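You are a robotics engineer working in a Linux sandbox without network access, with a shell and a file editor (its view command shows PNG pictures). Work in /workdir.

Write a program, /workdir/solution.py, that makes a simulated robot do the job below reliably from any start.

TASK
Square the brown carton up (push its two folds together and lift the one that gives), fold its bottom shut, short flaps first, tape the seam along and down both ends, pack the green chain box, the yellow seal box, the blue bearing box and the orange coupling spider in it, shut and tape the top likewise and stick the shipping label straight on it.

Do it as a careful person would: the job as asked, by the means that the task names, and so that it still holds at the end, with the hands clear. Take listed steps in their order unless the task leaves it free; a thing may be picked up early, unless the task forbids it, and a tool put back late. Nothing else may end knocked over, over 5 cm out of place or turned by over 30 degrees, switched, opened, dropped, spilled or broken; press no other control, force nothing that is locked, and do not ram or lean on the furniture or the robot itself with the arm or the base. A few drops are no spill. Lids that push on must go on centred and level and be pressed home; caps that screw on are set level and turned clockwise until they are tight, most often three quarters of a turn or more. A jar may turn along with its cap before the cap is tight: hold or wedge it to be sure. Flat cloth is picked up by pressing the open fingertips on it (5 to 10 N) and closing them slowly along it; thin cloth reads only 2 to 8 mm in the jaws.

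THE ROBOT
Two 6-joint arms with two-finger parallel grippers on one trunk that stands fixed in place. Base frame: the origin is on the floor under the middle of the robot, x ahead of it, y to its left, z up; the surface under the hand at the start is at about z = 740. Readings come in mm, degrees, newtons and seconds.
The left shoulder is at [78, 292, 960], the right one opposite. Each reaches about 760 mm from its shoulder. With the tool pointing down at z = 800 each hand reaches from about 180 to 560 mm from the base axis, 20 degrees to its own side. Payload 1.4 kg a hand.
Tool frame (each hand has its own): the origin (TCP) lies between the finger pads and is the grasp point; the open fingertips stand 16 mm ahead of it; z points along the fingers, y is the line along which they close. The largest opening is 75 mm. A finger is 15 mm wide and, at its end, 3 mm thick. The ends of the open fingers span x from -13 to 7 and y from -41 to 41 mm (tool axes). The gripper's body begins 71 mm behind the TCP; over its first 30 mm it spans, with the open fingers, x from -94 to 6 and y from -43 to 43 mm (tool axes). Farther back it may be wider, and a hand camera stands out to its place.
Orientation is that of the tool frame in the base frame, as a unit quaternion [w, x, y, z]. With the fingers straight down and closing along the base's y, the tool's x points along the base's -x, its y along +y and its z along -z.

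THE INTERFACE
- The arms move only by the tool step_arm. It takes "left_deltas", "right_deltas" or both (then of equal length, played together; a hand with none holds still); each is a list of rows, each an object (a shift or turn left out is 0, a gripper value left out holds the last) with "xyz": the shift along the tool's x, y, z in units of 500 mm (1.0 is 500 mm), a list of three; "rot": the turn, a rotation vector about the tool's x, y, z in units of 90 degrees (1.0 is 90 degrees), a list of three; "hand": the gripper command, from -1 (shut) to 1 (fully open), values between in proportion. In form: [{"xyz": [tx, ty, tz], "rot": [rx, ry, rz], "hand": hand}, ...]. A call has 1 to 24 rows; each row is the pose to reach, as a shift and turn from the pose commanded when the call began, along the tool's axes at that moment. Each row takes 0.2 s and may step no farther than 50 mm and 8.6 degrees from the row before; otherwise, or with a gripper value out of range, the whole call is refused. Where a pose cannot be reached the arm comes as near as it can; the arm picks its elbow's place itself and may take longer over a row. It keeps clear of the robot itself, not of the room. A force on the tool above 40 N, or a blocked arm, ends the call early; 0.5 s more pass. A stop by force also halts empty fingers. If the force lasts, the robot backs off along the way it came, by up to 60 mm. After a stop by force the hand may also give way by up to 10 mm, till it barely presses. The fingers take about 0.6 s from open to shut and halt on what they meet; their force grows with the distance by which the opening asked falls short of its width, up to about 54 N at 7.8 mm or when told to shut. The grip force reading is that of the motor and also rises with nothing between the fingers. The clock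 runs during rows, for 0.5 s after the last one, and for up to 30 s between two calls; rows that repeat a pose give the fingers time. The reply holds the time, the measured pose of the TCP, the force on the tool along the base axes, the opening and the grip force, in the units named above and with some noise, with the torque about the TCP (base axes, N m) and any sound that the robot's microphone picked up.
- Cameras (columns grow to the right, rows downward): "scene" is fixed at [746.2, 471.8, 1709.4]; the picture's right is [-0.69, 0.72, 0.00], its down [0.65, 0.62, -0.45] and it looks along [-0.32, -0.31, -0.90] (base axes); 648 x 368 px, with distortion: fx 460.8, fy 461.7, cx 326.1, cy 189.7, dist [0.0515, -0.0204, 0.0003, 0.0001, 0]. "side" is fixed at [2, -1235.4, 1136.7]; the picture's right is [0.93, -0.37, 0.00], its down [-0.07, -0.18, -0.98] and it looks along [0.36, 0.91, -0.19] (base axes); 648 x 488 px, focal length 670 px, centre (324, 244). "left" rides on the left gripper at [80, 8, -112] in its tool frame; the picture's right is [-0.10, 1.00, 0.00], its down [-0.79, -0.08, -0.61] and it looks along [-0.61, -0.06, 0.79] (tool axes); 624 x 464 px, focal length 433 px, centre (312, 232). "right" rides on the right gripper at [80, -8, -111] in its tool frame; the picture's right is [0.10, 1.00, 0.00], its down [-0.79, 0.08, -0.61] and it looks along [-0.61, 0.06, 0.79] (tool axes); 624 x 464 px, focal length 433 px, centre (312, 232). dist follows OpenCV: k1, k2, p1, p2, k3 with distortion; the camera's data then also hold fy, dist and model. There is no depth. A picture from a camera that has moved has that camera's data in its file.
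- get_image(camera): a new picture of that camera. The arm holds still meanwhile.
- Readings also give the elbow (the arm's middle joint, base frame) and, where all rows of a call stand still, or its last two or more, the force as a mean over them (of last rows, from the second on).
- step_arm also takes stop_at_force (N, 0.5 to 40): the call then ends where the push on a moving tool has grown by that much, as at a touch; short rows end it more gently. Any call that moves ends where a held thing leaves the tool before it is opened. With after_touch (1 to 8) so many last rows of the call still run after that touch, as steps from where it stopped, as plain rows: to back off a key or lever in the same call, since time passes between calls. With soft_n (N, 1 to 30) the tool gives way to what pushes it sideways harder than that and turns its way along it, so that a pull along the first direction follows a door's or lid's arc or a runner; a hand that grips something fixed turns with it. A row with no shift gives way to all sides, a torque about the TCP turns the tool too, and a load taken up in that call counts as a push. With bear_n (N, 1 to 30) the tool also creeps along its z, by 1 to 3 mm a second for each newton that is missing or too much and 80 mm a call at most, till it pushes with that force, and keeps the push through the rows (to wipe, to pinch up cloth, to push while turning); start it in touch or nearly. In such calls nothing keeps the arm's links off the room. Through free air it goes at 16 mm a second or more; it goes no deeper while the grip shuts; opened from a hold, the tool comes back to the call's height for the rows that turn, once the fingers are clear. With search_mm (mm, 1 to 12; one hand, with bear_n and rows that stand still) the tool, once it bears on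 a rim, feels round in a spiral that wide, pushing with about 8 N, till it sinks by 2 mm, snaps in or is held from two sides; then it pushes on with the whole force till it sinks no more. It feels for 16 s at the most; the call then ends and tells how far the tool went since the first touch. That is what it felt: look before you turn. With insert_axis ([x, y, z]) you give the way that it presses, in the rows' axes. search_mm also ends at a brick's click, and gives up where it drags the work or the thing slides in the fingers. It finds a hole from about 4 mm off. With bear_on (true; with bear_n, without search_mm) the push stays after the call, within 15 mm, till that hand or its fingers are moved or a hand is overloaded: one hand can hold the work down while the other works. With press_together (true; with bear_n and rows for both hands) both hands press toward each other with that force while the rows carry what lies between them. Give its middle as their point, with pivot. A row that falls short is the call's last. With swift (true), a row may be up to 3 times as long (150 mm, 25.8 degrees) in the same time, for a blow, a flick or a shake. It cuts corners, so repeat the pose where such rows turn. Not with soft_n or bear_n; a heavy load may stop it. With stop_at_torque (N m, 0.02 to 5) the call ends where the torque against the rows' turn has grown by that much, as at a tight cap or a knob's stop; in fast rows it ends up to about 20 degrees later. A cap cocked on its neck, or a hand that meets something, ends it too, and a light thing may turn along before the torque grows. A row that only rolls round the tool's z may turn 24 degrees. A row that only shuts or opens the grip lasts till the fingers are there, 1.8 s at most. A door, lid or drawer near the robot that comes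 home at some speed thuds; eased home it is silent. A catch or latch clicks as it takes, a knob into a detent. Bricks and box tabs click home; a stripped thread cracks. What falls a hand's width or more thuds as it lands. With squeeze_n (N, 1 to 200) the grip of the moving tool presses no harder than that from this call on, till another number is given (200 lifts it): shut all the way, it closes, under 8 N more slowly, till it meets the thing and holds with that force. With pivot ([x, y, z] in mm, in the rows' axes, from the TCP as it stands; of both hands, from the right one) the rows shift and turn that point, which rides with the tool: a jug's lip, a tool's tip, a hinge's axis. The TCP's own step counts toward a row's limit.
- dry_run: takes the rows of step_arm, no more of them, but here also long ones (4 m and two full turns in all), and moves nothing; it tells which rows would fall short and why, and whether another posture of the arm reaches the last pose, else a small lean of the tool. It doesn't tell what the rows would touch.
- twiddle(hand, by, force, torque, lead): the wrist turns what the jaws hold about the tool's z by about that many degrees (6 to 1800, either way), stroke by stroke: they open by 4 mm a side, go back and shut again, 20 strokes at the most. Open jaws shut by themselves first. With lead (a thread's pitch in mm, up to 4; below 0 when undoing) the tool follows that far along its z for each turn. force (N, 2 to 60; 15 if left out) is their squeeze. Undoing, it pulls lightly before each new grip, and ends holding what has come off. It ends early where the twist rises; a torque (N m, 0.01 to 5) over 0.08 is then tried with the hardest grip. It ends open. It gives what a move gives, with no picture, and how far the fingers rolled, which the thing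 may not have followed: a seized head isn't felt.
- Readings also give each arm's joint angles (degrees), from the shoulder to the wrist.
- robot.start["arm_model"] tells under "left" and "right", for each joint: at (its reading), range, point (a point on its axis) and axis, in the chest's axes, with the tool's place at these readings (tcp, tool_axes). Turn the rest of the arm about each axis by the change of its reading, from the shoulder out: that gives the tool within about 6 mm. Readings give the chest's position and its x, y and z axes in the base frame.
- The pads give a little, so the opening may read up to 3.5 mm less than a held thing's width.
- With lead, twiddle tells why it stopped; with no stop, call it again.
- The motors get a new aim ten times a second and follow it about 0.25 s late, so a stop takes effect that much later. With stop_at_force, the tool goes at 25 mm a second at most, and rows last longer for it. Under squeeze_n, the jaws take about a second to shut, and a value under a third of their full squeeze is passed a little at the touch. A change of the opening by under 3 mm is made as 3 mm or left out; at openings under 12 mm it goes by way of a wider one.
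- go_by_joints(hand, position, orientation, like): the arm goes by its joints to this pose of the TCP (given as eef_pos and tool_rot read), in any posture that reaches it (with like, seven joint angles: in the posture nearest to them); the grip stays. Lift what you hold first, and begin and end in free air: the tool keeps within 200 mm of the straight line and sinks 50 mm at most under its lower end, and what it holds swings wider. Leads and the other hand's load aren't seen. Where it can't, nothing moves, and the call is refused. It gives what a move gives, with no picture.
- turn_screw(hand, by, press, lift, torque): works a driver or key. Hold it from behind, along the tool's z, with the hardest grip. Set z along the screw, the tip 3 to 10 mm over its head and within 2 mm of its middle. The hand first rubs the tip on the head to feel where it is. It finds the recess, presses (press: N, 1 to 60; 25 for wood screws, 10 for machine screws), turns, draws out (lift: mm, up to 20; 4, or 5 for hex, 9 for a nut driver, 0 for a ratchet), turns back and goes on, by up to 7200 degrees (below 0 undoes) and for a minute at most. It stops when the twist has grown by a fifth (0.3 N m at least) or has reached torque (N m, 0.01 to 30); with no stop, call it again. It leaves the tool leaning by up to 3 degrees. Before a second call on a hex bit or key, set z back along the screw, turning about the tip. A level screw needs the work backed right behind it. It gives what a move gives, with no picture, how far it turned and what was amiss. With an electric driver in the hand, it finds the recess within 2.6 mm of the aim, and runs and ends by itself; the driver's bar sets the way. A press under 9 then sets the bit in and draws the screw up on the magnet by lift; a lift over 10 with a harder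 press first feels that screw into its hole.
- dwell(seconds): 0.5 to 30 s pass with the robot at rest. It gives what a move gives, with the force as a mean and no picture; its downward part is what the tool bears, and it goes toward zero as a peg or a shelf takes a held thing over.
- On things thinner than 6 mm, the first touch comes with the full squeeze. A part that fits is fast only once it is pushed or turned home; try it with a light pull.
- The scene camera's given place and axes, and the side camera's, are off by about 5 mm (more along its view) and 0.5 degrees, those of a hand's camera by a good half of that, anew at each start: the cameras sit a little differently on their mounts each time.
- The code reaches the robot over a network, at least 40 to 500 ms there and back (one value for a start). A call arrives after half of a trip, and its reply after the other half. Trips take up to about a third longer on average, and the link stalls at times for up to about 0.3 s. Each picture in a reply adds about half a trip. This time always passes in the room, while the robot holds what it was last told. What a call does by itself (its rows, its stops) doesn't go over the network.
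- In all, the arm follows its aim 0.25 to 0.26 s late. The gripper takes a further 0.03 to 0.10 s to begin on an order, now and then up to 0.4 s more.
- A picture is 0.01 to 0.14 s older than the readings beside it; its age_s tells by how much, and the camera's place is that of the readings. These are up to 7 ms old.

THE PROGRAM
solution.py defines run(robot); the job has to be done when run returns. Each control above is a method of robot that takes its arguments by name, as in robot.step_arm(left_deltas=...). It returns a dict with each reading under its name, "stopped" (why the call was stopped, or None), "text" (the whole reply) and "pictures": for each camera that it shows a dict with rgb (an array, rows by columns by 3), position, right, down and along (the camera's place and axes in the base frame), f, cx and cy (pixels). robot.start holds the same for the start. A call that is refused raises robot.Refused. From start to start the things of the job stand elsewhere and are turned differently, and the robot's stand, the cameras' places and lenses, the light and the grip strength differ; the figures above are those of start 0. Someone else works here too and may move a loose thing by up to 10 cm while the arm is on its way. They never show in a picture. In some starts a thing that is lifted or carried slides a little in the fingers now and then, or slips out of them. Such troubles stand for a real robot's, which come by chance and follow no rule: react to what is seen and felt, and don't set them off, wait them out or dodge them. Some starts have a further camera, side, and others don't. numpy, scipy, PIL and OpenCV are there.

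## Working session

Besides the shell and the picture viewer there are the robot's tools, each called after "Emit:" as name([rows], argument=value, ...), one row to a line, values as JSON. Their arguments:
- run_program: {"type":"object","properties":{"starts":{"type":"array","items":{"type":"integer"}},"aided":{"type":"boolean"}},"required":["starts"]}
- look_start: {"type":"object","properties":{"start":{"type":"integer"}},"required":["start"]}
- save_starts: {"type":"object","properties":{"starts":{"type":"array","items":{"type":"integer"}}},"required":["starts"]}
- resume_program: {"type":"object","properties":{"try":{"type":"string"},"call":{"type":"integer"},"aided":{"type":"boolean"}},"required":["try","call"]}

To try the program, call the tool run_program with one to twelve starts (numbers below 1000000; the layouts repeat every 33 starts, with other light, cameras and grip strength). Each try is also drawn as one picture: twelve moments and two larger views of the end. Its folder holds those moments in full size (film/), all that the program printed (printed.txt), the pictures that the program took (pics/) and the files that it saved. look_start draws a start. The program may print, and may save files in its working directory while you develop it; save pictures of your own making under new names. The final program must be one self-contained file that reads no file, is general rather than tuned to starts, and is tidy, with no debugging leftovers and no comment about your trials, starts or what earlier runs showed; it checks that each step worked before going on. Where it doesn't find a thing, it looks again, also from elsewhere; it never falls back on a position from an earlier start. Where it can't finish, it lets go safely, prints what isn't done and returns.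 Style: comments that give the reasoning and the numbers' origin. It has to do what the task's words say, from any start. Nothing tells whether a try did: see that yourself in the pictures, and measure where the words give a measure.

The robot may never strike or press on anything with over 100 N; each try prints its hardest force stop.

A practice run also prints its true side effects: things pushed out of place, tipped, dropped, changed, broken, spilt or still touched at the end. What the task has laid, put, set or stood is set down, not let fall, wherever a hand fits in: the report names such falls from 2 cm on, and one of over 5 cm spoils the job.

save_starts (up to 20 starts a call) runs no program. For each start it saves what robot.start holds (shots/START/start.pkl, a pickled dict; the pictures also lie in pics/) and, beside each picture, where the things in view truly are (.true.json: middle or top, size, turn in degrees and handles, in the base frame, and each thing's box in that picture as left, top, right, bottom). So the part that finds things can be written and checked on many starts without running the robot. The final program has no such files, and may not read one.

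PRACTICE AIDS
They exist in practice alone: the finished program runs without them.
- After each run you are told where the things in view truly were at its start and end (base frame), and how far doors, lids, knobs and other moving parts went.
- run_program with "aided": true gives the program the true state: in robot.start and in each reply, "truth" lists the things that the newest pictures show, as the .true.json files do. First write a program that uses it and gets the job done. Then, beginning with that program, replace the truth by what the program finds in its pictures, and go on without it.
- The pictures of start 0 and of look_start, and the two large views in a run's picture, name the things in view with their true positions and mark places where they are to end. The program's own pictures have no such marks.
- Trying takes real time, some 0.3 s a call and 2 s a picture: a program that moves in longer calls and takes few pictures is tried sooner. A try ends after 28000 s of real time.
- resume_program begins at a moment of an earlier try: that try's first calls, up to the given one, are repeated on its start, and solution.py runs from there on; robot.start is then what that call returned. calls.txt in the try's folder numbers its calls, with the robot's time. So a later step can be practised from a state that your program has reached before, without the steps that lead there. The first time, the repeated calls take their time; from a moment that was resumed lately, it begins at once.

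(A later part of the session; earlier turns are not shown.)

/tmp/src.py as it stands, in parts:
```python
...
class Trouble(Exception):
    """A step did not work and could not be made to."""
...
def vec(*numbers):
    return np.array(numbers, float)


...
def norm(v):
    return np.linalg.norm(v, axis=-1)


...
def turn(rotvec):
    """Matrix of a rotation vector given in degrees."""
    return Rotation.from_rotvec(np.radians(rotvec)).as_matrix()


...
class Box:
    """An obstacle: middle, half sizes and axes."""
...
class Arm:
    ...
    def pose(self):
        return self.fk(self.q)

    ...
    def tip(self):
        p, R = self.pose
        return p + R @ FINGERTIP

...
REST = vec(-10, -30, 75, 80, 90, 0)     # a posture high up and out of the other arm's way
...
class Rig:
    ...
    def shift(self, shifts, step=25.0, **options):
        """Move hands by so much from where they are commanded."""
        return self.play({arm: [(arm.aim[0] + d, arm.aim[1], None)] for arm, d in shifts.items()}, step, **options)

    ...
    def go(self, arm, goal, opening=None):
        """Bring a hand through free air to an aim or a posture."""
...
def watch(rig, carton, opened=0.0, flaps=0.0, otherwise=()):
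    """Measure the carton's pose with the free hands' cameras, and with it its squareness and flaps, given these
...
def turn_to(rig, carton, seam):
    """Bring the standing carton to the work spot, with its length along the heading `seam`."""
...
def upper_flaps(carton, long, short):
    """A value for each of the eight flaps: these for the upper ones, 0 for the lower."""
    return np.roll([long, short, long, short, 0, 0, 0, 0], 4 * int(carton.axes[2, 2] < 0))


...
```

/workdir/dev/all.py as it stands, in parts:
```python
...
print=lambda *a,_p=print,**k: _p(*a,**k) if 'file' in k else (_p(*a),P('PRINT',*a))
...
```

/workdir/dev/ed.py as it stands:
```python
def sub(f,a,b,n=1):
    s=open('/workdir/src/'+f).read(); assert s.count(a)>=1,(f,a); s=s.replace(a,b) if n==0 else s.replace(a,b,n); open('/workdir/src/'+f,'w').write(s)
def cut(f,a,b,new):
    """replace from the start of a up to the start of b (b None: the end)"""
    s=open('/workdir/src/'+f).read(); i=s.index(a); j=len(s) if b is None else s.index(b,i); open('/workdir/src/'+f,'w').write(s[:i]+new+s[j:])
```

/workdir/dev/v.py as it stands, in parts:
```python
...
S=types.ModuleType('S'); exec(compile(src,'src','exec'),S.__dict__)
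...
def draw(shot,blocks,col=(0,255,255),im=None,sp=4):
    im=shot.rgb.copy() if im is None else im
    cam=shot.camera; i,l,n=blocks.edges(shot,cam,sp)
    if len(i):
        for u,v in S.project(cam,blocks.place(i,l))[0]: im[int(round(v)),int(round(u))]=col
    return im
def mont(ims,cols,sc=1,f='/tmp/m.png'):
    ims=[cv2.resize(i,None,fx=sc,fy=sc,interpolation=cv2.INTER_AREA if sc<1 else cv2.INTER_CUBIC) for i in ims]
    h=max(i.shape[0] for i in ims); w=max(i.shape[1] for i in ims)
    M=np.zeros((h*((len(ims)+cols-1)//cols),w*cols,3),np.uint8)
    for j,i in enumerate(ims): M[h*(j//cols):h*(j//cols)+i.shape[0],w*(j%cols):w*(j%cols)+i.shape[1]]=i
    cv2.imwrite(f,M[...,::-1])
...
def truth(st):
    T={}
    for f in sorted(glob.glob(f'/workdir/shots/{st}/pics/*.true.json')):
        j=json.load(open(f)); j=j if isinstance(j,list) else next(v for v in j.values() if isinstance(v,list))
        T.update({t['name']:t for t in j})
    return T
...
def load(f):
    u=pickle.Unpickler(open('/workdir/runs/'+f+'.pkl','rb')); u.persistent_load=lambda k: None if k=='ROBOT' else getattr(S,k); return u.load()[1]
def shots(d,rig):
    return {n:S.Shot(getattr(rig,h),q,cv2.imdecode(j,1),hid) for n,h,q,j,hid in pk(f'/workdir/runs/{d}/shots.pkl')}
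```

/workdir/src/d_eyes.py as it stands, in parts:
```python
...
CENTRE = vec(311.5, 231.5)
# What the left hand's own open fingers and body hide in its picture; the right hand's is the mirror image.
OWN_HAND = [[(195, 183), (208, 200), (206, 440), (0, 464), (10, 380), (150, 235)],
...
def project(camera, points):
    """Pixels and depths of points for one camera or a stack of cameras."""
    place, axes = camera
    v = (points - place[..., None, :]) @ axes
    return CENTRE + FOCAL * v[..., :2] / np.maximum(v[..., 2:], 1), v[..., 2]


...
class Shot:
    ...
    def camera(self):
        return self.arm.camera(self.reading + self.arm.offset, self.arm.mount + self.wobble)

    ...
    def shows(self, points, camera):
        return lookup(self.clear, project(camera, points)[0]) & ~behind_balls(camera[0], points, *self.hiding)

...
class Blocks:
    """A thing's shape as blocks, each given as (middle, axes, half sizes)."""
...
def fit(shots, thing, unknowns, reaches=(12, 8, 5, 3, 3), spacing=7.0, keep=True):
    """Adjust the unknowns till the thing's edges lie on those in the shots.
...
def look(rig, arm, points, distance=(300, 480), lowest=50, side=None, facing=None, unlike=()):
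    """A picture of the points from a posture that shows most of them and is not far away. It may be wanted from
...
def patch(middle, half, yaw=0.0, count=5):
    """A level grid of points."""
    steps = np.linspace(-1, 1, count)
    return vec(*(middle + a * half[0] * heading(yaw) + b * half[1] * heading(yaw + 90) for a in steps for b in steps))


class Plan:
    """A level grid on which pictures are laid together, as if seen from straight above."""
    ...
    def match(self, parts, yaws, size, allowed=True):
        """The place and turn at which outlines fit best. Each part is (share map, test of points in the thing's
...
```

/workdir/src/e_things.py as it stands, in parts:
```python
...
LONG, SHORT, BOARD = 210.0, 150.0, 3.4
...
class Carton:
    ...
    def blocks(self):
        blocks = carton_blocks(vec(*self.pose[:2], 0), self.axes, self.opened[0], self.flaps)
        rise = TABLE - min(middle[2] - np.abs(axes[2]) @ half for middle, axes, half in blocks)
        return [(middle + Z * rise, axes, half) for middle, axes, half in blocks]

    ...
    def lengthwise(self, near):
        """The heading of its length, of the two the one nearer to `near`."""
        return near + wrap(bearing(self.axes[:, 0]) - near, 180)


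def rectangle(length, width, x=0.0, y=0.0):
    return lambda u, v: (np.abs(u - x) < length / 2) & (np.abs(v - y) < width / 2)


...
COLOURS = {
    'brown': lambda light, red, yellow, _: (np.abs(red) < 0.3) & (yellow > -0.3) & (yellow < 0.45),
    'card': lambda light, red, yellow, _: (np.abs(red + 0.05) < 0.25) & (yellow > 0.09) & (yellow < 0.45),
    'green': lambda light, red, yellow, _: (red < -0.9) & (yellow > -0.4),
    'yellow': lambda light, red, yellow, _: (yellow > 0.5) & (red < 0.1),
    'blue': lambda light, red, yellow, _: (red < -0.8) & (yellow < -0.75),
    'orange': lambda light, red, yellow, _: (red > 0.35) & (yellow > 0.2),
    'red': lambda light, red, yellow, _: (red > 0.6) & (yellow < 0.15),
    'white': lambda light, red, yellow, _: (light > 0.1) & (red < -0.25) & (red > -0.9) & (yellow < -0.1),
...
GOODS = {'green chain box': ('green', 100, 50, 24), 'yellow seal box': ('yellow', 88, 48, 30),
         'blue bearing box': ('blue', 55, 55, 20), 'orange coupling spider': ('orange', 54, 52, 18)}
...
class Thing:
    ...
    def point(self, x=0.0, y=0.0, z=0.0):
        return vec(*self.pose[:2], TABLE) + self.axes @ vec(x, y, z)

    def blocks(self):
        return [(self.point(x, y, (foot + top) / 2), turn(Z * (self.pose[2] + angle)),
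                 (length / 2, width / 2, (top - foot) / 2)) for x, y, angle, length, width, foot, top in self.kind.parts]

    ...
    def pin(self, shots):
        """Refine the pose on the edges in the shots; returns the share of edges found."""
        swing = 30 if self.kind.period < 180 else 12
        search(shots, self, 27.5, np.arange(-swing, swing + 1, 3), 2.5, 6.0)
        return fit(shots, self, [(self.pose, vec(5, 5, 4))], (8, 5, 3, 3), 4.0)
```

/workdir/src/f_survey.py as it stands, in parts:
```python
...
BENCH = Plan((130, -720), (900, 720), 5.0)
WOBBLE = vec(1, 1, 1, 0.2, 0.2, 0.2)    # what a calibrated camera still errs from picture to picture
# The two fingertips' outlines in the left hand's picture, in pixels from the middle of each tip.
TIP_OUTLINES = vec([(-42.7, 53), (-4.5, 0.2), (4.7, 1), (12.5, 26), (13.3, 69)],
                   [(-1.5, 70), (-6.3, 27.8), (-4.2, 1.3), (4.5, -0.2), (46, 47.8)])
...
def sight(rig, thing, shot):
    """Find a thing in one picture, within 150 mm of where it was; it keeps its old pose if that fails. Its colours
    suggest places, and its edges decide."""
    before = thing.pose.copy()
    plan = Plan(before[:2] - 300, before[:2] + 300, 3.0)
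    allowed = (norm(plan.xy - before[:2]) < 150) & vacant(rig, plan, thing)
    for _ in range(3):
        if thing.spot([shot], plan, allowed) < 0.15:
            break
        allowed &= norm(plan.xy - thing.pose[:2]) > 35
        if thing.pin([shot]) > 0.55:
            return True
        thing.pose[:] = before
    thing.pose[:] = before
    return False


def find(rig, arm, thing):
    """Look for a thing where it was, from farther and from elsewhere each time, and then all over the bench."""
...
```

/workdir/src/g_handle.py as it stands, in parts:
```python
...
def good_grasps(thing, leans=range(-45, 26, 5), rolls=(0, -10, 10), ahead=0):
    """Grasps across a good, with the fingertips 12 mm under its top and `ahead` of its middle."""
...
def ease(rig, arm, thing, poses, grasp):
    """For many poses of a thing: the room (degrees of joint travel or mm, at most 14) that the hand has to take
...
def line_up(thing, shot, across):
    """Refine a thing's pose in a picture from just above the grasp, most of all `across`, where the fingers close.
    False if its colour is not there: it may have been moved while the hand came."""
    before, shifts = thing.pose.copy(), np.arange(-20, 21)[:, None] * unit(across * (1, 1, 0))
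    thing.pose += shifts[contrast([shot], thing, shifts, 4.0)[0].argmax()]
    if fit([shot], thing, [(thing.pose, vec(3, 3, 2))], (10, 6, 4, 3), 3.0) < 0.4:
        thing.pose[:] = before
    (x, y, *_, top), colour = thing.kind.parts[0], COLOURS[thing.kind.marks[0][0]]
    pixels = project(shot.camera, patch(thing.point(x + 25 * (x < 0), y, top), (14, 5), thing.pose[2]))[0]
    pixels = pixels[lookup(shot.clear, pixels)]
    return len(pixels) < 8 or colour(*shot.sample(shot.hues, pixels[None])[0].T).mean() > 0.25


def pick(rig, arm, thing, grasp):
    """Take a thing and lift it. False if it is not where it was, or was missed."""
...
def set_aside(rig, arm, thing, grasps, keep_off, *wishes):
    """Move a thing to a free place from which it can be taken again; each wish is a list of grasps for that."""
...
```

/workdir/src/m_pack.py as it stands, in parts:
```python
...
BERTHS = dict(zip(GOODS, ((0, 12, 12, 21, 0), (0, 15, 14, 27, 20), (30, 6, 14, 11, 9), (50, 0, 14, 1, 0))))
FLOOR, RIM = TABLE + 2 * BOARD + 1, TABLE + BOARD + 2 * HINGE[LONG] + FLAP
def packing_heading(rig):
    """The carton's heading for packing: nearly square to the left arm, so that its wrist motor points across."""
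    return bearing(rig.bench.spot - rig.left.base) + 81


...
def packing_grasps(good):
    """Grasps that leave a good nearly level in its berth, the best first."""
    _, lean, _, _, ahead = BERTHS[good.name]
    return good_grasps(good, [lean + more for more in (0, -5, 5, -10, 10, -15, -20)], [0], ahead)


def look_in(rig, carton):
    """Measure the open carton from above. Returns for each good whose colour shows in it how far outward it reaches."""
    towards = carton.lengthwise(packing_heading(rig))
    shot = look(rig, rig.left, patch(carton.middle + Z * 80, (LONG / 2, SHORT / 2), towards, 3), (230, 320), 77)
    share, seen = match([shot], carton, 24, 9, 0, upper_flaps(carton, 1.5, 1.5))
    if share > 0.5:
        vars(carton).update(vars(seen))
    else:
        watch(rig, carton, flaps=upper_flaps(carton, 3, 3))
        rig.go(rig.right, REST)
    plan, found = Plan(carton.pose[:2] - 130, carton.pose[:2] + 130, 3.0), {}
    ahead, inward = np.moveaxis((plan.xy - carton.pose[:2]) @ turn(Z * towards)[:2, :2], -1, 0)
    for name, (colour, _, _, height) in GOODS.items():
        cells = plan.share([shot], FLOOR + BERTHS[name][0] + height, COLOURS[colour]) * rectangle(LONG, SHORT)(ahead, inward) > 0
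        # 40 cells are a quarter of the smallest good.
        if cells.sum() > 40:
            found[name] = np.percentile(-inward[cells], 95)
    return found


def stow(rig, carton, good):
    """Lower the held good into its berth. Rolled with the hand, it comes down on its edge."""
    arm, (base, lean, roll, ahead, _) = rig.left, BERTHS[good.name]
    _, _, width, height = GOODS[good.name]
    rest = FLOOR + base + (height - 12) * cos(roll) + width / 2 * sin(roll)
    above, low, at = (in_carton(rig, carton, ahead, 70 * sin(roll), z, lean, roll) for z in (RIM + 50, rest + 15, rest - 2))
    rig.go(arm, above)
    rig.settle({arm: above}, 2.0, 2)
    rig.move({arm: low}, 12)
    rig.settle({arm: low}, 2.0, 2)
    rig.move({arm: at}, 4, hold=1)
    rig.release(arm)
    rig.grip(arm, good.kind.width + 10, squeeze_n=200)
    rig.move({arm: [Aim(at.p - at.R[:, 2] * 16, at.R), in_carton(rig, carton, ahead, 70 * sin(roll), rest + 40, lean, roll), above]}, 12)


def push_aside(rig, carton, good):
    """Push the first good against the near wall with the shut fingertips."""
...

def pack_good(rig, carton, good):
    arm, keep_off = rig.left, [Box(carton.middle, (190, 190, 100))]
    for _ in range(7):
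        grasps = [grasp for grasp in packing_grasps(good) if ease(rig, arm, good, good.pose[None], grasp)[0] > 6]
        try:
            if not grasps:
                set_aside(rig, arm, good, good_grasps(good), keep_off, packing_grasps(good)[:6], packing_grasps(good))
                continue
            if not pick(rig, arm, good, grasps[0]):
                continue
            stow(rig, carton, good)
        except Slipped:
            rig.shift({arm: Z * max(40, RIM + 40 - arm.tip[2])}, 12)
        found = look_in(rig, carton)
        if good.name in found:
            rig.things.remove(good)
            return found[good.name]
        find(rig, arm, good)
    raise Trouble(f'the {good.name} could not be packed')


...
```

```bash
cd /workdir && cat dev/v.py dev/ed.py dev/build.sh | cut -c1-220; dev/build.sh dev/all.py; time python3 dev/tsight.py 067_start{1,3,20,29} 2>&1 | tail -8
```

```text
import sys,os,pickle,glob,types,numpy as np,cv2
src=''.join(open(f).read() for f in sorted(glob.glob('/workdir/src/[a-y]_*.py')))
S=types.ModuleType('S'); exec(compile(src,'src','exec'),S.__dict__)
open('/tmp/src.py','w').write(src)
np.set_printoptions(precision=1,suppress=True,linewidth=200)
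def pk(f):
    f=open(f,'rb'); L=[]
    while True:
        try: L.append(pickle.load(f))
        except EOFError: return L
def q_of(arm,pc):
    # joint readings from the picture's own camera data
    place=np.array(pc['position']); A=np.array([pc['right'],pc['down'],pc['along']]).T
    q0=np.array([0,0,100,70,90,0.]); c,a=arm.camera(q0,np.zeros(6)); p,R=arm.fk(q0)
    tool=A@a.T@R
    return arm.ik(place-tool@(R.T@(c-p)),tool)[0]
def draw(shot,blocks,col=(0,255,255),im=None,sp=4):
    im=shot.rgb.copy() if im is None else im
    cam=shot.camera; i,l,n=blocks.edges(shot,cam,sp)
    if len(i):
        for u,v in S.project(cam,blocks.place(i,l))[0]: im[int(round(v)),int(round(u))]=col
    return im
def mont(ims,cols,sc=1,f='/tmp/m.png'):
    ims=[cv2.resize(i,None,fx=sc,fy=sc,interpolation=cv2.INTER_AREA if sc<1 else cv2.INTER_CUBIC) for i in ims]
    h=max(i.shape[0] for i in ims); w=max(i.shape[1] for i in ims)
    M=np.zeros((h*((len(ims)+cols-1)//cols),w*cols,3),np.uint8)
    for j,i in enumerate(ims): M[h*(j//cols):h*(j//cols)+i.shape[0],w*(j%cols):w*(j%cols)+i.shape[1]]=i
    cv2.imwrite(f,M[...,::-1])
NOB=(np.zeros((1,3)),np.zeros(1))
def over(d):
    sh,cal,c0,c,T=pickle.load(open(f'/workdir/runs/{d}/over.pkl','rb')); arms={h:S.Arm(h) for h in('left','right')}
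    for a,k in zip(arms.values(),cal): a.offset,a.seat,a.mount,a.bench_tone=k
    return arms,[S.Shot(arms[h],q,rgb,hid) for h,q,rgb,hid in sh],c,T
def ortho(shots,low,high,cell,z,yaw=0,org=(0,0),mode='median'):
    pl=S.Plan(low,high,cell); P=np.dstack([pl.xy@S.turn(S.Z*yaw)[:2,:2].T+org,np.full(pl.xy.shape[:2],z)]); L=[]
    for s in shots:
        uv=S.project(s.camera,P.reshape(-1,3))[0].reshape(pl.xy.shape); im=np.float32(s.sample(s.rgb,uv)); im[~S.lookup(s.clear,uv)]=np.nan; L.append(im)
    import warnings; warnings.simplefilter('ignore')
    return np.ascontiguousarray(np.uint8(np.nan_to_num(np.nanmedian(L,0)))[::-1,::-1])
import json
def truth(st):
    T={}
    for f in sorted(glob.glob(f'/workdir/shots/{st}/pics/*.true.json')):
        j=json.load(open(f)); j=j if isinstance(j,list) else next(v for v in j.values() if isinstance(v,list))
        T.update({t['name']:t for t in j})
    return T
def layout(st):
    """a Rig with the true layout of a start (bench edges and card guessed)"""
    from fake import Fake
    T=truth(st); rig=S.Rig(Fake(st)); c=T.get('carton leaflet')
    B=json.load(open('/workdir/dev/benches.json')).get(str(st))
    rig.bench=S.Bench(*B[:3]); x,y,yaw=B[3:]; ax=S.turn(S.Z*yaw); le=ax@S.turn(S.Y*26)
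    rig.fixtures+=[S.Box(S.vec(x,y,740)+le@S.vec(15,0,150),(20,215,152),le),S.Box(S.vec(x,y,740)+ax@S.vec(115,0,60),(85,215,60),ax)]
    for n in ('tape gun','label feeder',*S.GOODS):
        t=S.Thing(n); tt=T[{'tape gun':'red tape gun','label feeder':'shipping label'}.get(n,n)]
        t.pose[:]=*tt.get('centre',tt.get('top'))[:2],tt['yaw']+90*('label' in n)
        if n=='tape gun': t.pose[:2]+=(t.axes@[30.5,9.5,0])[:2]
        rig.things.append(t)
    tt=T['brown carton']; rig.things.append(S.Carton((*(np.array(tt['centre'][:2])+75*S.heading(tt['yaw'])[:2]),tt['yaw'])))
    return rig
def load(f):
    u=pickle.Unpickler(open('/workdir/runs/'+f+'.pkl','rb')); u.persistent_load=lambda k: None if k=='ROBOT' else getattr(S,k); return u.load()[1]
def shots(d,rig):
    return {n:S.Shot(getattr(rig,h),q,cv2.imdecode(j,1),hid) for n,h,q,j,hid in pk(f'/workdir/runs/{d}/shots.pkl')}
def sub(f,a,b,n=1):
    s=open('/workdir/src/'+f).read(); assert s.count(a)>=1,(f,a); s=s.replace(a,b) if n==0 else s.replace(a,b,n); open('/workdir/src/'+f,'w').write(s)
def cut(f,a,b,new):
    """replace from the start of a up to the start of b (b None: the end)"""
    s=open('/workdir/src/'+f).read(); i=s.index(a); j=len(s) if b is None else s.index(b,i); open('/workdir/src/'+f,'w').write(s[:i]+new+s[j:])
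#!/bin/bash
# dev/build.sh [dev file]  -> solution.py ; without argument builds the final program
cd /workdir
if [ -n "$1" ]; then cat src/[a-y]_*.py src/z_dev.py "$@" > solution.py; else cat src/[a-y]_*.py > solution.py; fi
python3 -m py_compile solution.py
067_start1 [ 230. -565.  645.] bTT gFF90 gTT gFT gTT gFT!29@98 gTT gFT gTT gTT gTT gTT
067_start3 [ 230. -660.  550.] yTT bTT oTT gTT yTT yTT bTT oTT oFF702 oTF704 oFF706 oFF708 oFF710 oFF775 oFF777 oFF793 oTF795
067_start20 [ 180. -610.  600.] oFT oFT oFT oFT gTT bFF131 bTT bFF135 bFT bTT bFF141 bTT bFF145 bFT bTT bFF151 bFT bTT bFT bTT bFF171 bTT bFF175 bTT bFF179 bFT bTT bFT bTT bFF189 bTT bFT bFT bTT
067_start29 [ 330. -520.  690.] gTT bTT gTT yTT yTT yTT yTT bTT oTT oTT oTT oFF804 oFF806
real	0m30.275s
user	0m33.496s
sys	0m2.545s
```

```bash
cd /workdir && cat > /tmp/a.py <<'E'
import sys; sys.path.insert(0,'dev')
from v import *
import re,ast
ims=[]
for d,ns in (('067_start20',(131,141,171)),('067_start1',(90,98)),('067_start3',(704,))):
    rig=load(d+'/k0'); sh=shots(d,rig)
    for l in open(f'runs/{d}/log.txt'):
        m=re.match(r'   sight (\d+) (......) (True|False) (\S+) \[(.*?)\] (.*)',l)
        if not m or int(m[1]) not in ns: continue
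        n=int(m[1]); t=[t for t in rig.things if t.name.startswith(m[2].strip())][0]
        T,yaw=ast.literal_eval(m[6]); t.pose[:]=T[0],T[1],yaw
        s=t.pin([sh[n]]); print(d,n,round(s,2),t.pose,T,yaw, S.norm(sh[n].camera[0]-t.point()))
        im=draw(sh[n],S.Blocks(t.blocks()),sp=3); u,v=S.project(sh[n].camera,t.point(z=10)[None])[0][0].astype(int)
        im=cv2.copyMakeBorder(im,130,130,130,130,0)[v+10:v+250,u+10:u+250]; ims.append(im)
mont(ims,3,1.6)
E
python3 /tmp/a.py
```

```text
067_start20 131 0.59 [566.3 231.1  65.6] [563, 230, 750] 64.0 222.49795504666054
067_start20 141 0.43 [565.8 233.   63.9] [563, 230, 750] 64.0 225.42319642257462
067_start20 171 0.48 [568.  230.8  64. ] [563, 230, 750] 64.0 224.51998025356167
067_start1 90 0.46 [ 520.   295.8 -163.1] [525, 297, 752] -163.0 271.8962758402839
067_start1 98 0.49 [ 519.4  294.3 -163.3] [525, 297, 752] -163.0 264.84191188016814
067_start3 704 0.37 [465.3 -13.2 175. ] [438, 6, 806] 161.0 463.2859347780153
```

View /tmp/m.png

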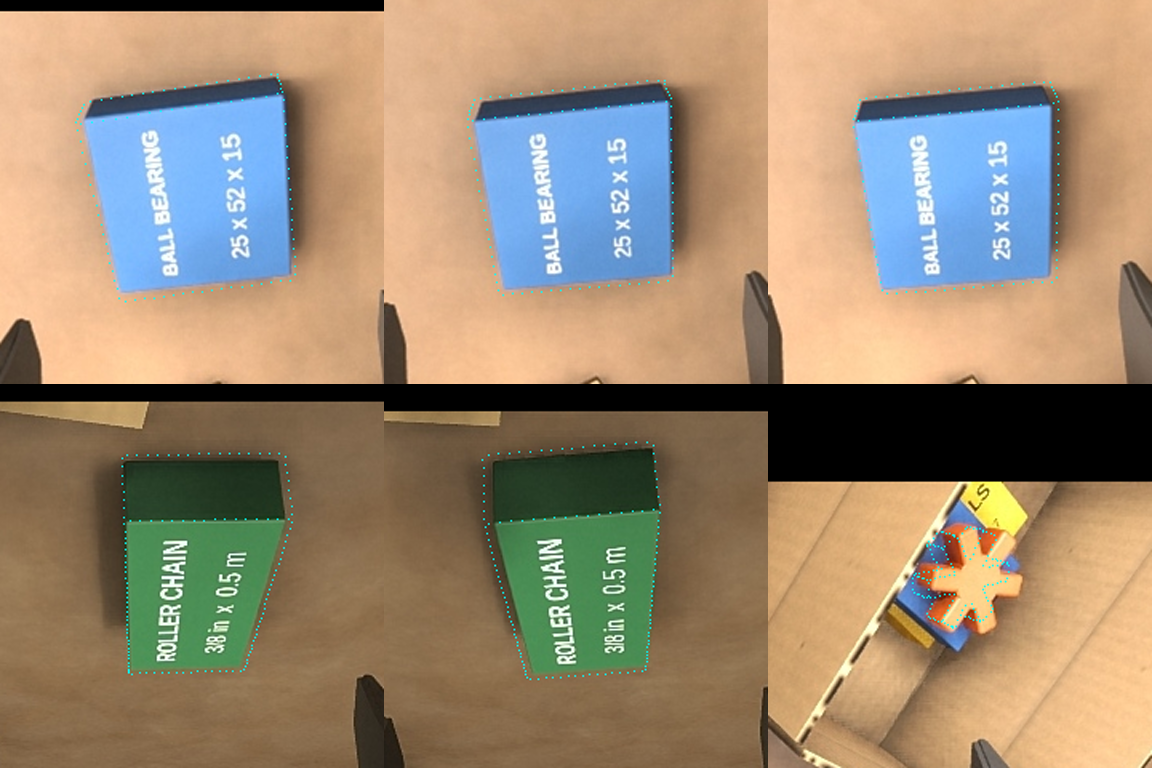

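```bash
cd /workdir && cat > /tmp/a.py <<'E'
import sys; sys.path.insert(0,'dev')
from v import *
import re,ast
for st in (1,3,6,20,29):
    T=truth(st); print(st,[(n[:5],t['size']) for n,t in T.items() if n in S.GOODS])
for d in ('067_start20','067_start1','067_start3','067_start29','067_start6'):
    rig=load(d+'/k0'); sh=shots(d,rig); out=[]
    for l in open(f'runs/{d}/log.txt'):
        m=re.match(r'   sight (\d+) (......) (True|False) (\S+) \[(.*?)\] (.*)',l)
        if not m or not m[6].strip() or m[2] in('tape g','label '): continue
        n=int(m[1]); t=[t for t in rig.things if t.name.startswith(m[2].strip())][0]
        T,yaw=ast.literal_eval(m[6]); t.pose[:]=T[0],T[1],yaw
        if T[2]>770 or not sh[n].shows(t.point(z=20)[None],sh[n].camera)[0]: continue
        s=t.pin([sh[n]]); p=t.pose.copy()
        s2=S.fit([sh[n]],t,[(t.pose,S.vec(5,5,4)),(sh[n].wobble,S.vec(0,0,12,0,0,0))],(8,5,3,3),4.0)
        out.append('%s%d d%d %.2f>%.2f w%.0f'%(t.name[0],n,S.norm(sh[n].camera[0]-t.point()),s,s2,sh[n].wobble[2]))
    print(d,rig.left.mount,*out[:12],sep=' | ')
E
python3 /tmp/a.py; grep -n "def camera" -A10 src/b_arm.py
```

```text
1 [('green', [100.0, 50.0, 24.0]), ('yello', [88.0, 48.0, 30.0]), ('blue ', [55.0, 55.0, 20.0]), ('orang', [54.0, 52.0, 18.0])]
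3 [('green', [100.0, 50.0, 24.0]), ('yello', [88.0, 48.0, 30.0]), ('blue ', [55.0, 55.0, 20.0]), ('orang', [54.0, 52.0, 18.0])]
6 [('green', [100.0, 50.0, 24.0]), ('yello', [88.0, 48.0, 30.0]), ('blue ', [55.0, 55.0, 20.0]), ('orang', [54.0, 52.0, 18.0])]
20 [('green', [100.0, 50.0, 24.0]), ('yello', [88.0, 48.0, 30.0]), ('blue ', [55.0, 55.0, 20.0]), ('orang', [54.0, 52.0, 18.0])]
29 [('green', [100.0, 50.0, 24.0]), ('yello', [88.0, 48.0, 30.0]), ('blue ', [55.0, 55.0, 20.0]), ('orang', [54.0, 52.0, 18.0])]
067_start20 | [ 1.4  0.   2.   0.  -0.1 -0. ] | o75 d263 0.70>0.99 w-13 | o77 d278 0.86>1.00 w-13 | o79 d328 0.83>0.94 w-12 | o81 d419 0.79>0.90 w-10 | g116 d282 0.77>1.00 w-7 | b131 d228 0.59>1.00 w-6 | b133 d320 0.84>0.84 w-2 | b135 d231 0.48>1.00 w-7 | b137 d273 0.72>1.00 w-6 | b139 d329 0.69>0.83 w-7 | b141 d232 0.43>0.99 w-7 | b143 d305 0.79>0.96 w-6
067_start1 | [-3.1  0.6  7.2 -0.1 -0.3 -0.1] | b75 d244 0.76>0.99 w-8 | g90 d283 0.46>1.00 w-8 | g92 d309 0.61>0.97 w-10 | g94 d275 0.56>1.00 w-8 | g96 d281 0.78>1.00 w-8 | g98 d277 0.49>1.00 w-9 | g100 d326 0.86>1.00 w-8 | g102 d277 0.55>1.00 w-8 | g104 d301 0.73>1.00 w-9 | g106 d276 0.56>1.00 w-8 | g119 d323 0.86>1.00 w-7 | g121 d270 0.57>1.00 w-9
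067_start3 | [-3.2  1.3  0.5  0.1 -0.   0. ] | y76 d278 0.98>0.90 w-3 | b90 d259 0.92>1.00 w-5 | o106 d272 0.77>0.85 w-10 | g575 d299 0.95>1.00 w-3 | y606 d268 1.00>1.00 w-0 | y622 d279 1.00>1.00 w1 | b638 d257 0.92>1.00 w-5 | o657 d229 0.85>0.91 w-7
067_start29 | [-1.8 -1.9  1.2 -0.2 -0.1  0.1] | g130 d295 0.88>1.00 w-8 | b145 d250 0.64>1.00 w-7 | g546 d273 0.85>1.00 w-4 | y685 d366 0.78>0.95 w-4 | y690 d324 0.96>0.99 w-5 | y692 d295 0.87>1.00 w-5 | y708 d288 1.00>1.00 w-4 | b727 d247 0.59>1.00 w-6 | o745 d279 0.76>0.90 w-7 | o747 d253 0.79>0.86 w-11 | o762 d230 0.78>0.97 w-9
067_start6 | [-2.  -0.6  3.9 -0.  -0.3  0.1] | y74 d290 0.87>1.00 w-4 | b89 d266 0.77>1.00 w-6 | g464 d289 0.66>0.98 w-9 | g466 d324 0.99>1.00 w-3 | g468 d339 1.00>1.00 w-2 | g472 d307 0.88>1.00 w-7 | g474 d270 0.62>0.95 w-9 | g489 d300 0.82>1.00 w-7 | y523 d289 1.00>1.00 w-1 | b541 d248 0.60>1.00 w-7 | o562 d315 0.88>0.94 w-7 | o564 d323 0.86>0.90 w-4
118:    def camera(self, q, mount=None):
119-        """Place and axes (right, down, along) of the hand's camera."""
120-        mount = self.mount if mount is None else mount
121-        p, R = self.fk(q)
122-        axes = frame(vec(-.607, -.061 * self.side, .792), x=vec(-.1 * self.side, .995, 0))
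123-        # The mount's turn is taken about the fingertips, so that it leaves their place in the picture alone.
124-        twist = turn(mount[3:])
125-        place = FINGERTIP + twist @ (vec(80, 8 * self.side, -111.5) + mount[:3] - FINGERTIP)
126-        return p + R @ place, R @ twist @ axes
127-
```

```bash
cd /workdir && python3 - <<'E'
import json,glob
for st in (0,1,3,6,20,29):
    for c in ('left','right'):
        j=json.load(open(glob.glob(f'shots/{st}/pics/*_{c}.json')[0])); print(st,c,{k:v for k,v in j.items() if k not in('position','right','down','along')})
E
sed -n 1,117p src/b_arm.py | grep -v "^$" | sed -n 1,60p
```

```text
0 left {'f': 432.8, 'cx': 312.0, 'cy': 232.0, 'age_s': 0.043}
0 right {'f': 432.8, 'cx': 312.0, 'cy': 232.0, 'age_s': 0.057}
1 left {'f': 432.8, 'cx': 312.0, 'cy': 232.0, 'age_s': 0.027}
1 right {'f': 432.8, 'cx': 312.0, 'cy': 232.0, 'age_s': 0.034}
3 left {'f': 432.8, 'cx': 312.0, 'cy': 232.0, 'age_s': 0.043}
3 right {'f': 432.8, 'cx': 312.0, 'cy': 232.0, 'age_s': 0.051}
6 left {'f': 432.8, 'cx': 312.0, 'cy': 232.0, 'age_s': 0.105}
6 right {'f': 432.8, 'cx': 312.0, 'cy': 232.0, 'age_s': 0.113}
20 left {'f': 432.8, 'cx': 312.0, 'cy': 232.0, 'age_s': 0.043}
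20 right {'f': 432.8, 'cx': 312.0, 'cy': 232.0, 'age_s': 0.045}
29 left {'f': 432.8, 'cx': 312.0, 'cy': 232.0, 'age_s': 0.019}
29 right {'f': 432.8, 'cx': 312.0, 'cy': 232.0, 'age_s': 0.031}
# ---------------------------------------------------------------------- arms
# Link lengths and joint ranges as robot.start["arm_model"] gives them (its third joint is fixed).
UPPER_ARM, FOREARM, FOREARM_BEND = 264.0, math.hypot(245, 60), math.degrees(math.atan2(60, 245))
RANGE = vec([-148, 173], [-88, 118], [2, 175], [-88, 88], [2, 178], [-118, 118])
JOINTS = [0, 1, 3, 4, 5, 6]
# N m per radian that each joint gives way, from the lag of the readings under known loads.
STIFFNESS = vec(270, 220, 220, 12.3, 12.3, 11)
FINGERTIP = vec(1, 0, 16)
def hand_balls(opening):
    """Balls (x, y, z, radius; tool frame) that cover the fingers, the gripper's body and its camera."""
    w = opening / 2
    fingers = [(x, side * (w + y), z, r) for side in (-1, 1)
               for x, y, z, r in ((0, 2, 8, 8), (-8, 5, -14, 16), (-22, 8, -42, 26), (-62, 8, -54, 24))]
    return vec(*fingers, (-22, 0, -88, 40), (-66, 0, -88, 40), (-44, 0, -135, 33),
               (20, 0, -124, 13), (48, 0, -120, 13), (82, 0, -114, 24))
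# Among an arm's balls (12 of the links, then those of the hand, then the load's): the hand without its fingertips.
HAND_BODY = np.r_[14:16, 18:26]
class Arm:
    """One arm's kinematics and state. Postures and poses are the true ones, not the readings: the arm's joints
    are off by `offset`, its base is shifted and tilted by `seat`, and its camera by `mount`."""
    def __init__(self, name):
        self.name = name
        self.side = 1 if name == 'left' else -1
        self.base = vec(60, 300 * self.side, 960)
        self.offset, self.seat, self.mount, self.trim = np.zeros((4, 6))
        self.held, self.grasp, self.load = None, None, np.zeros((0, 4))
        self.reading = self.aim = self.force = None
        self.opening, self.adrift = 75.0, False
        self.bench_tone = vec(4.8, 0.55, 0.58)
    @property
    def q(self):
        return self.reading + self.offset
    @property
    def pose(self):
        return self.fk(self.q)
    @property
    def tip(self):
        p, R = self.pose
        return p + R @ FINGERTIP
    def fk(self, q):
        p, R = self.chain(q)
        tilt = turn(self.seat[3:])
        return self.base + self.seat[:3] + (p - self.base) @ tilt.T, tilt @ R
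    def chain(self, q, links=False):
        """TCP and tool axes as the robot reckons them; with links, also balls that cover the arm."""
        q = np.moveaxis(np.asarray(q, float), -1, 0)[..., None]
        azimuth, yaw, roll = -self.side * q[0], -self.side * (90 - q[4]), -self.side * q[5]
        out, across = cos(azimuth) * X + sin(azimuth) * Y, cos(azimuth) * Y - sin(azimuth) * X
        def lean(angle):
            return sin(angle) * out + cos(angle) * Z
        shoulder = self.base + 20 * out
        elbow = shoulder + UPPER_ARM * lean(q[1])
        pitch_joint = elbow + FOREARM * lean(q[1] + q[2] - FOREARM_BEND)
        ahead, under = lean(q[1] + q[2] + q[3]), lean(q[1] + q[2] + q[3] + 90)
        wrist = pitch_joint + 74 * ahead
        z = cos(yaw) * ahead + sin(yaw) * across
        x = cos(roll) * under + sin(roll) * np.cross(z, under)
        p, R = wrist + 166.3 * z + 44 * x, np.stack([x, np.cross(z, x), z], -1)
        if not links:
            return p, R
```

```bash
cd /workdir && sed -n '/^## 10/,$p' runs/067_start29/log.txt | cut -c1-150 | head -42; echo; sed -n '/^## 10/,/^## 11/p' runs/067_start6/log.txt | cut -c1-130 | grep -v line_up | head -32
```

```text
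## 10 pack the goods
   watch 540 0.92 [451.4  17.2  44.8] op[88.6] [90 90 90 90  0  1 -1  1] | bbf=90 fbf=90 lbf=90 lw=89 rbf=90
   look_in 543 {}
   sight 546 green  True 0.84 [547.8 426.2  89.4] ([544, 425, 752], 90.0)
   line_up True 0.51 [-0.7  0.3 -0.1]
   pick 553 green  True g50
   look_in 563 {'gree': 38}
   look_in 570 {'gree': -19}
   sight 572 yellow False 0.87 [ 495. -405. -138.] ([430, 575, 755], -48.0)
   sight 574 yellow False 0.87 [ 495. -405. -138.] ([430, 575, 755], -48.0)
   sight 576 yellow False 0.87 [ 495. -405. -138.] ([430, 575, 755], -48.0)
   sight 599 yellow False 0.87 [ 450. -315. -150.] ([430, 575, 755], -48.0)
   sight 601 yellow False 0.87 [ 450. -315. -150.] ([430, 575, 755], -48.0)
PRINT Trying again: the yellow seal box was not found.
   watch 611 0.88 [452.1  18.9  45.2] op[88.8] [90 90 90 90  2  2  0  2] | bbf=90 fbf=90 lbf=90 lw=89 rbf=90
   look_in 614 {'gree': -19}
   sight 617 yellow False 0.92 [ 450. -315. -150.] ([430, 575, 755], -48.0)
   sight 619 yellow False 0.92 [ 450. -315. -150.] ([430, 575, 755], -48.0)
   sight 621 yellow False 0.92 [ 450. -315. -150.] ([430, 575, 755], -48.0)
   sight 642 yellow False 0.92 [ 455. -310. -138.] ([430, 575, 755], -48.0)
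   sight 644 yellow False 0.92 [ 455. -310. -138.] ([430, 575, 755], -48.0)
PRINT Trying again: the yellow seal box was not found.
   watch 654 0.84 [452.1  18.9  45. ] op[88.9] [90 90 90 90  0  2  0  2] | bbf=90 fbf=90 lbf=90 lw=89 rbf=90
   look_in 657 {'gree': -19}
   sight 660 yellow False 0.83 [ 455. -310. -138.] ([430, 575, 755], -48.0)
   sight 662 yellow False 0.83 [ 455. -310. -138.] ([430, 575, 755], -48.0)
   sight 664 yellow False 0.83 [ 455. -310. -138.] ([430, 575, 755], -48.0)
   sight 685 yellow True 0.80 [436.8 572.2 -48.7] ([430, 575, 755], -48.0)
   sight 690 yellow True 0.81 [491.8 481.3 -47.9] ([488, 484, 755], -48.0)
   draw_near 690 yellow seal box
   sight 692 yellow True 0.77 [492.2 483.3 -48.4] ([488, 484, 755], -48.0)
   line_up True 0.65 [ 0.1  0.1 -0.5]
   pick 700 yellow True g47
   put 705 [505. 480. -60.]
   sight 708 yellow True 0.82 [505.  479.2 -59.1] ([501, 479, 755], -59.0)
   line_up True 0.79 [ 1.6 -1.9  0. ]
   pick 716 yellow True g47
   look_in 725 {'gree': -19, 'yell': 45}
   sight 727 blue b True 0.56 [463.5 405.5  -0.3] ([460, 405, 750], 0.0)
   line_up True 0.50 [-0.7  1.1 -0. ]
   pick 734 blue b True g55
   look_in 742 {'gree': -19, 'yell': 40, 'blue': 42}

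## 10 pack the goods
   watch 459 0.90 [437.2  19.2  44.4] op[87.4] [90 90 90 90  2  1 -1  0] | bbf=90 fbf=90 lbf=92 lw=88 rbf=91
   look_in 462 {}
   sight 464 green  False 0.50 [660. 385.  60.] ([682, 382, 752], 78.0)
   sight 466 green  True 0.88 [683.  382.6  78.6] ([682, 382, 752], 78.0)
   pick 466 green  False g75
   sight 468 green  True 0.99 [683.  384.8  78.6] ([682, 382, 752], 78.0)
   sight 472 green  True 0.61 [649.1 371.1  78.5] ([656, 374, 752], 78.0)
   draw_near 472 green chain box
   sight 474 green  True 0.57 [646.3 361.   77.9] ([656, 374, 752], 78.0)
   pick 482 green  True g50
   put 487 [610. 375.  75.]
   sight 489 green  True 0.79 [613.3 383.1  68.2] ([621, 385, 752], 67.0)
   pick 498 green  True g50
   look_in 507 {'gree': 42}
   look_in 514 {'gree': 17}
   look_in 521 {'gree': -14}
   sight 523 yellow True 0.82 [472.2 419.5 119.6] ([483, 421, 755], 119.0)
   pick 531 yellow True g47
   look_in 539 {'gree': -15, 'yell': 42}
   sight 541 blue b True 0.57 [382.4 404.7  -0.2] ([392, 406, 750], 89.0)
   pick 549 blue b True g55
   look_in 559 {'gree': -15, 'yell': 43, 'blue': 42}
   sight 562 orange True 0.75 [704.7  31.5 -57.6] ([705, 32, 749], -58.0)
   pick 562 orange False g75
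   sight 564 orange True 0.77 [708.7  32.7 -57.5] ([705, 32, 749], -58.0)
   sight 570 orange True 0.71 [686.  134.2 -58.6] ([694, 136, 749], -58.0)
   draw_near 570 orange coupling spider
   sight 572 orange True 0.73 [ 683.2  131.7 -118.6] ([694, 136, 749], -58.0)
   pick 580 orange True g52
   put 585 [580. 270. -75.]
   sight 587 orange True 0.70 [596.4 273.2 -74.9] ([594, 273, 749], -75.0)
```

```bash
cd /workdir && cat > /tmp/e.py <<'E'
import sys; sys.path.insert(0,'dev')
from ed import *
sub('e_things.py','''        return fit(shots, self, [(self.pose, vec(5, 5, 4))], (8, 5, 3, 3), 4.0)''',
'''        return fit(shots, self, [(self.pose, vec(5, 5, 4))] + [(shot.wobble, RANGING) for shot in shots], (8, 5, 3, 3), 4.0)''')
sub('f_survey.py','''WOBBLE = vec(1, 1, 1, 0.2, 0.2, 0.2)    # what a calibrated camera still errs from picture to picture
''','')
sub('d_eyes.py','''# What the left hand's own''','''WOBBLE = vec(1, 1, 1, 0.2, 0.2, 0.2)    # what a calibrated camera still errs from picture to picture
RANGING = vec(0, 0, 8, 0, 0, 0)         # and its distance from a thing, which only a near one of known size reveals
# What the left hand's own''')
sub('f_survey.py','''        thing.pose[:] = before
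    thing.pose[:] = before''','''        thing.pose[:], shot.wobble[:] = before, 0
    thing.pose[:] = before''')
sub('g_handle.py','''[(thing.pose, vec(3, 3, 2))], (10, 6, 4, 3), 3.0) < 0.4:
        thing.pose[:] = before''','''[(thing.pose, vec(3, 3, 2)), (shot.wobble, RANGING)], (10, 6, 4, 3), 3.0) < 0.4:
        thing.pose[:], shot.wobble[:] = before, 0''')
sub('e_things.py','''    'red': lambda''','''    'pale orange': lambda light, red, yellow, _: (red > 0.35) & (yellow > 0.2) | (light > 0.2) & (red > -0.3) & (yellow < 0.08),
    'red': lambda''')
cut('m_pack.py','def look_in','def stow','''def look_in(rig, carton, wanted=None):
    """Measure the open carton from above. Returns for each good whose colour shows in it how far outward it reaches.
    For a good that is `wanted` it looks up to three times, as a wall or gloss can hide it."""
    towards, shots, found = carton.lengthwise(packing_heading(rig)), [], {}
    while not shots or wanted and wanted.name not in found and len(shots) < 3:
        shot = look(rig, rig.left, patch(carton.middle + Z * 80, (LONG / 2, SHORT / 2), towards, 3), (230, 320),
                    66 if shots else 77, unlike=shots)
        shots.append(shot)
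        share, seen = match([shot], carton, 24, 9, 0, upper_flaps(carton, 1.5, 1.5))
        if share > 0.5:
            vars(carton).update(vars(seen))
        else:
            watch(rig, carton, flaps=upper_flaps(carton, 3, 3))
            rig.go(rig.right, REST)
        plan = Plan(carton.pose[:2] - 130, carton.pose[:2] + 130, 3.0)
        ahead, inward = np.moveaxis((plan.xy - carton.pose[:2]) @ turn(Z * towards)[:2, :2], -1, 0)
        for name, (colour, _, _, height) in GOODS.items():
            test = COLOURS['pale ' * (colour == 'orange' and wanted is not None and wanted.name == name) + colour]
            cells = plan.share([shot], FLOOR + BERTHS[name][0] + height, test) * rectangle(LONG - 10, SHORT - 10)(ahead, inward) > 0
            # 40 cells are a quarter of the smallest good.
            if cells.sum() > 40:
                found[name] = np.percentile(-inward[cells], 95)
    return found


''')
cut('m_pack.py','def pack_good',None,'''def carry_in(rig, carton, good):
    """Bring a good from the bench into the carton, by way of another place if it cannot be gripped as its berth needs."""
    arm, keep_off = rig.left, [Box(carton.middle, (190, 190, 100))]
    for _ in range(8):
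        grasps = [grasp for grasp in packing_grasps(good) if ease(rig, arm, good, good.pose[None], grasp)[0] > 6]
        try:
            if not grasps:
                set_aside(rig, arm, good, good_grasps(good), keep_off, packing_grasps(good)[:6], packing_grasps(good))
            elif pick(rig, arm, good, grasps[0]):
                return stow(rig, carton, good)
        except Slipped:
            rig.shift({arm: Z * max(40, RIM + 40 - arm.tip[2])}, 12)
            if norm(good.pose[:2] - carton.pose[:2]) < 110 and good.name in look_in(rig, carton, good):
                return None
            find(rig, arm, good)
    raise Trouble(f'the {good.name} could not be packed')


def pack(rig, carton):
    turn_to(rig, carton, packing_heading(rig))
    rig.go(rig.right, REST)
    look_in(rig, carton)
    for good in [thing for thing in rig.things if thing.name in GOODS]:
        carry_in(rig, carton, good)
        rig.things.remove(good)
        found = look_in(rig, carton, good)
        if good.name not in found:
            rig.doubts.append(f'the {good.name} in the carton')
        for _ in range(3):
            if good.name == next(iter(BERTHS)) and found.get(good.name, 0) > -12:
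                push_aside(rig, carton, good)
                found = {good.name: -50, **look_in(rig, carton)}
''')
E
python3 /tmp/e.py; dev/build.sh dev/all.py; python3 dev/tsight.py 067_start{1,3,20,29} 2>&1 | tail -8; for s in 3 6 29; do sed -n '/^## 8/,/^## 9/p' runs/067_start$s/log.txt | grep -v "line_up\|sight\|put \|pick " | cut -c1-200; done
```

```text
067_start1 [ 230. -565.  645.] bTT gFT gTT gFT gTT gFT gTT gFT gTT gTT gTT gTT
067_start3 [ 230. -660.  550.] yTT bTT oTT gTT yTT yTT bTT oTT oFF702 oTF704 oFF706 oFF708 oFF710 oFF775 oFF777 oFF793 oTF795
067_start20 [ 180. -610.  600.] oFT oFT oFT oFT gTT bFT bTT bFT bFT bTT bFT bTT bFT bFT bTT bFT bFT bTT bFT bTT bFT bTT bFT bTT bFT bFT bTT bFT bTT bFT bTT bFT bFT bTT
067_start29 [ 330. -520.  690.] gTT bTT gTT yTT yTT yTT yTT bTT oTT oTT oTT oFF804 oFF806
## 8 tape the bottom seam
   measure 298 True 0.77 [-4.4 -6.1 -4.6  2.   1.2  0.4]
   stroke 335 -130/0/-50 -121/0/-50* -121/0/-26** -117/3/-2 -100/-1/18 -92/-7/3 -98/0/3* -80/4/4 -52/2/3 -21/1/3*S 12/0/4*
          42/-2/4** 68/-2/5* 89/-2/6** 115/-10/-13 124/3/-21 110/0/-17 109/3/-16 109/2/-31 110/1/-48 110/1/-50 112/1/-49S 147/0/-32 158/0/62
   watch 348 0.66 [431.   18.6  69.2] op[87.7] [90 91 90 91  1 -2  1  0] | bbf=90 fbf=90 lbf=92 lw=87 rbf=92
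   bare_stretches 366 ['seam', 'near end']
   watch 370 0.79 [432.8  18.4  69.1] op[87.7] [89 91 90 91  1 -2  1  0] | bbf=90 fbf=90 lbf=92 lw=87 rbf=92
   measure 389 True 0.69 [-5.2 -7.1 -8.4  1.9 -2.5  0.2]
   stroke 425 -130/0/-50 -122/0/-51* -122/0/-25* -120/2/-2* -102/-1/17* -101/-1/7 -77/0/6* -52/0/6* -21/1/6* 13/-1/8** 41/-1/7**
          66/-3/9* 89/-4/10** 116/-7/-9 125/0/-19 111/-1/-13 110/2/-16 109/2/-28 110/1/-44 111/0/-47 111/1/-46S 149/-1/-26 159/1/64
   watch 436 0.69 [430.9  17.3  69.3] op[87.7] [90 91 90 91  1 -2  1  0] | bbf=90 fbf=90 lbf=92 lw=87 rbf=92
   bare_stretches 450 ['near end']
   measure 469 True 0.63 [-4.1  3.8  1.4 -1.3  3.2 -2.3]
   stroke 506 -133/-1/-50 -126/0/-51* -123/1/-27* -122/0/-6* -98/0/18* -93/-7/4 -98/-1/4 -101/0/3 -81/3/3* -54/1/3* -22/1/3*
          15/0/3** 40/0/5* 68/-1/5** 92/-2/5* 116/-12/-15 124/5/-18 105/0/-15 103/4/-20 104/4/-32 103/2/-48 105/3/-49S 146/-2/-34 159/0/59
   watch 518 0.72 [436.5  16.5  69.4] op[87.7] [90 91 90 91  1 -2  1  0] | bbf=90 fbf=90 lbf=92 lw=87 rbf=92
   bare_stretches 530 ['near end']
MARK k9 531 t=1121 real=1247
## 9 stand it on its bottom
## 8 tape the bottom seam
   measure 267 True 0.71 [-11.6  -2.9   3.6  -1.2   3.5  -2.2]
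   stroke 307 -137/0/-50* -131/0/-49 -130/0/-49 -130/0/-49 -129/0/-49 -128/0/-49 -128/-1/-28* -68/9/-5 -72/-4/13 -63/-10/-2 -70/-2/-2*
          -77/3/-2 -75/6/-1 -55/3/-1 -27/1/0 13/0/0 37/0/2 67/-2/4*S 91/-5/5* 118/-16/-22 125/1/-25 101/-7/-14 98/3/-21 98/4/-33 98/2/-48 100/3/-50S 148/0/-34 161/2/58
   watch 319 0.73 [446.   22.1  68.1] op[87.4] [90 94 90 95 -1 -2  2  0] | bbf=90 fbf=90 lbf=95 lw=88 rbf=94
   bare_stretches 337 ['seam', 'near end']
   watch 341 0.67 [446.9  21.7  68.1] op[87.4] [85 94 89 95 -1 -2  2  0] | bbf=90 fbf=90 lbf=95 lw=88 rbf=94
   measure 359 True 0.70 [-5.9  1.9  1.2  0.1  1.8 -1.4]
   stroke 395 -129/0/-49 -120/1/-49* -120/0/-26* -115/2/-2** -100/-2/17 -94/-5/4 -96/-1/4 -99/0/2 -81/4/4* -52/1/4* -22/1/4*
          12/1/5** 42/0/5** 67/-1/6* 90/-1/6** 116/-10/-12 125/2/-19 111/0/-15 111/1/-20* 110/1/-31* 110/1/-48* 112/2/-49S 148/-1/-31 158/0/61
   watch 407 0.67 [445.9  22.5  68. ] op[87.4] [90 94 90 95 -1 -2  2  0] | bbf=90 fbf=90 lbf=95 lw=88 rbf=94
   bare_stretches 415 []
MARK k9 416 t=806 real=839
## 9 stand it on its bottom
## 8 tape the bottom seam
   measure 350 True 0.79 [-2.5  1.3  6.2  2.2  3.3 -1.6]
   stroke 387 -131/0/-50 -123/1/-48 -122/1/-49 -122/1/-48* -122/0/-26* -116/2/-2* -96/-3/15 -91/-5/2* -93/-1/2* -82/6/3 -56/3/2
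          -25/1/3 13/0/5* 40/-1/6* 67/-3/7** 89/-4/8* 116/-13/-16 126/2/-23 109/-1/-14 107/3/-17 108/1/-30 107/0/-47 109/1/-48S 150/0/-30 159/3/62
   watch 400 0.68 [452.7  19.1  67.5] op[89.] [90 85 90 85  0  0  2  0] | bbf=90 fbf=90 lbf=90 lw=89 rbf=90
   bare_stretches 420 ['seam', 'near end']
   watch 424 0.73 [453.1  18.2  67.7] op[89.] [89 85 90 85  0  0  2  0] | bbf=90 fbf=90 lbf=90 lw=89 rbf=90
   measure 443 True 0.73 [-0.2 -0.1  2.9 -1.6  2.6 -0.3]
   stroke 478 -130/0/-50 -121/0/-50* -121/0/-26* -120/0/-4* -101/0/19 -96/-3/6* -99/-2/6 -79/3/6* -52/1/6* -22/1/7* 12/0/7**
          41/0/8** 68/-3/8* 92/-2/8** 101/-2/9 119/-10/-11 126/5/-18 113/3/-14 112/1/-15* 112/0/-29* 112/0/-46* 113/1/-47S 147/0/-30 159/1/61
   watch 491 0.67 [453.3  18.3  67.8] op[89.] [90 85 90 85  0  0  2  0] | bbf=90 fbf=90 lbf=90 lw=89 rbf=90
   bare_stretches 502 []
MARK k9 503 t=1022 real=1030
## 9 stand it on its bottom
```

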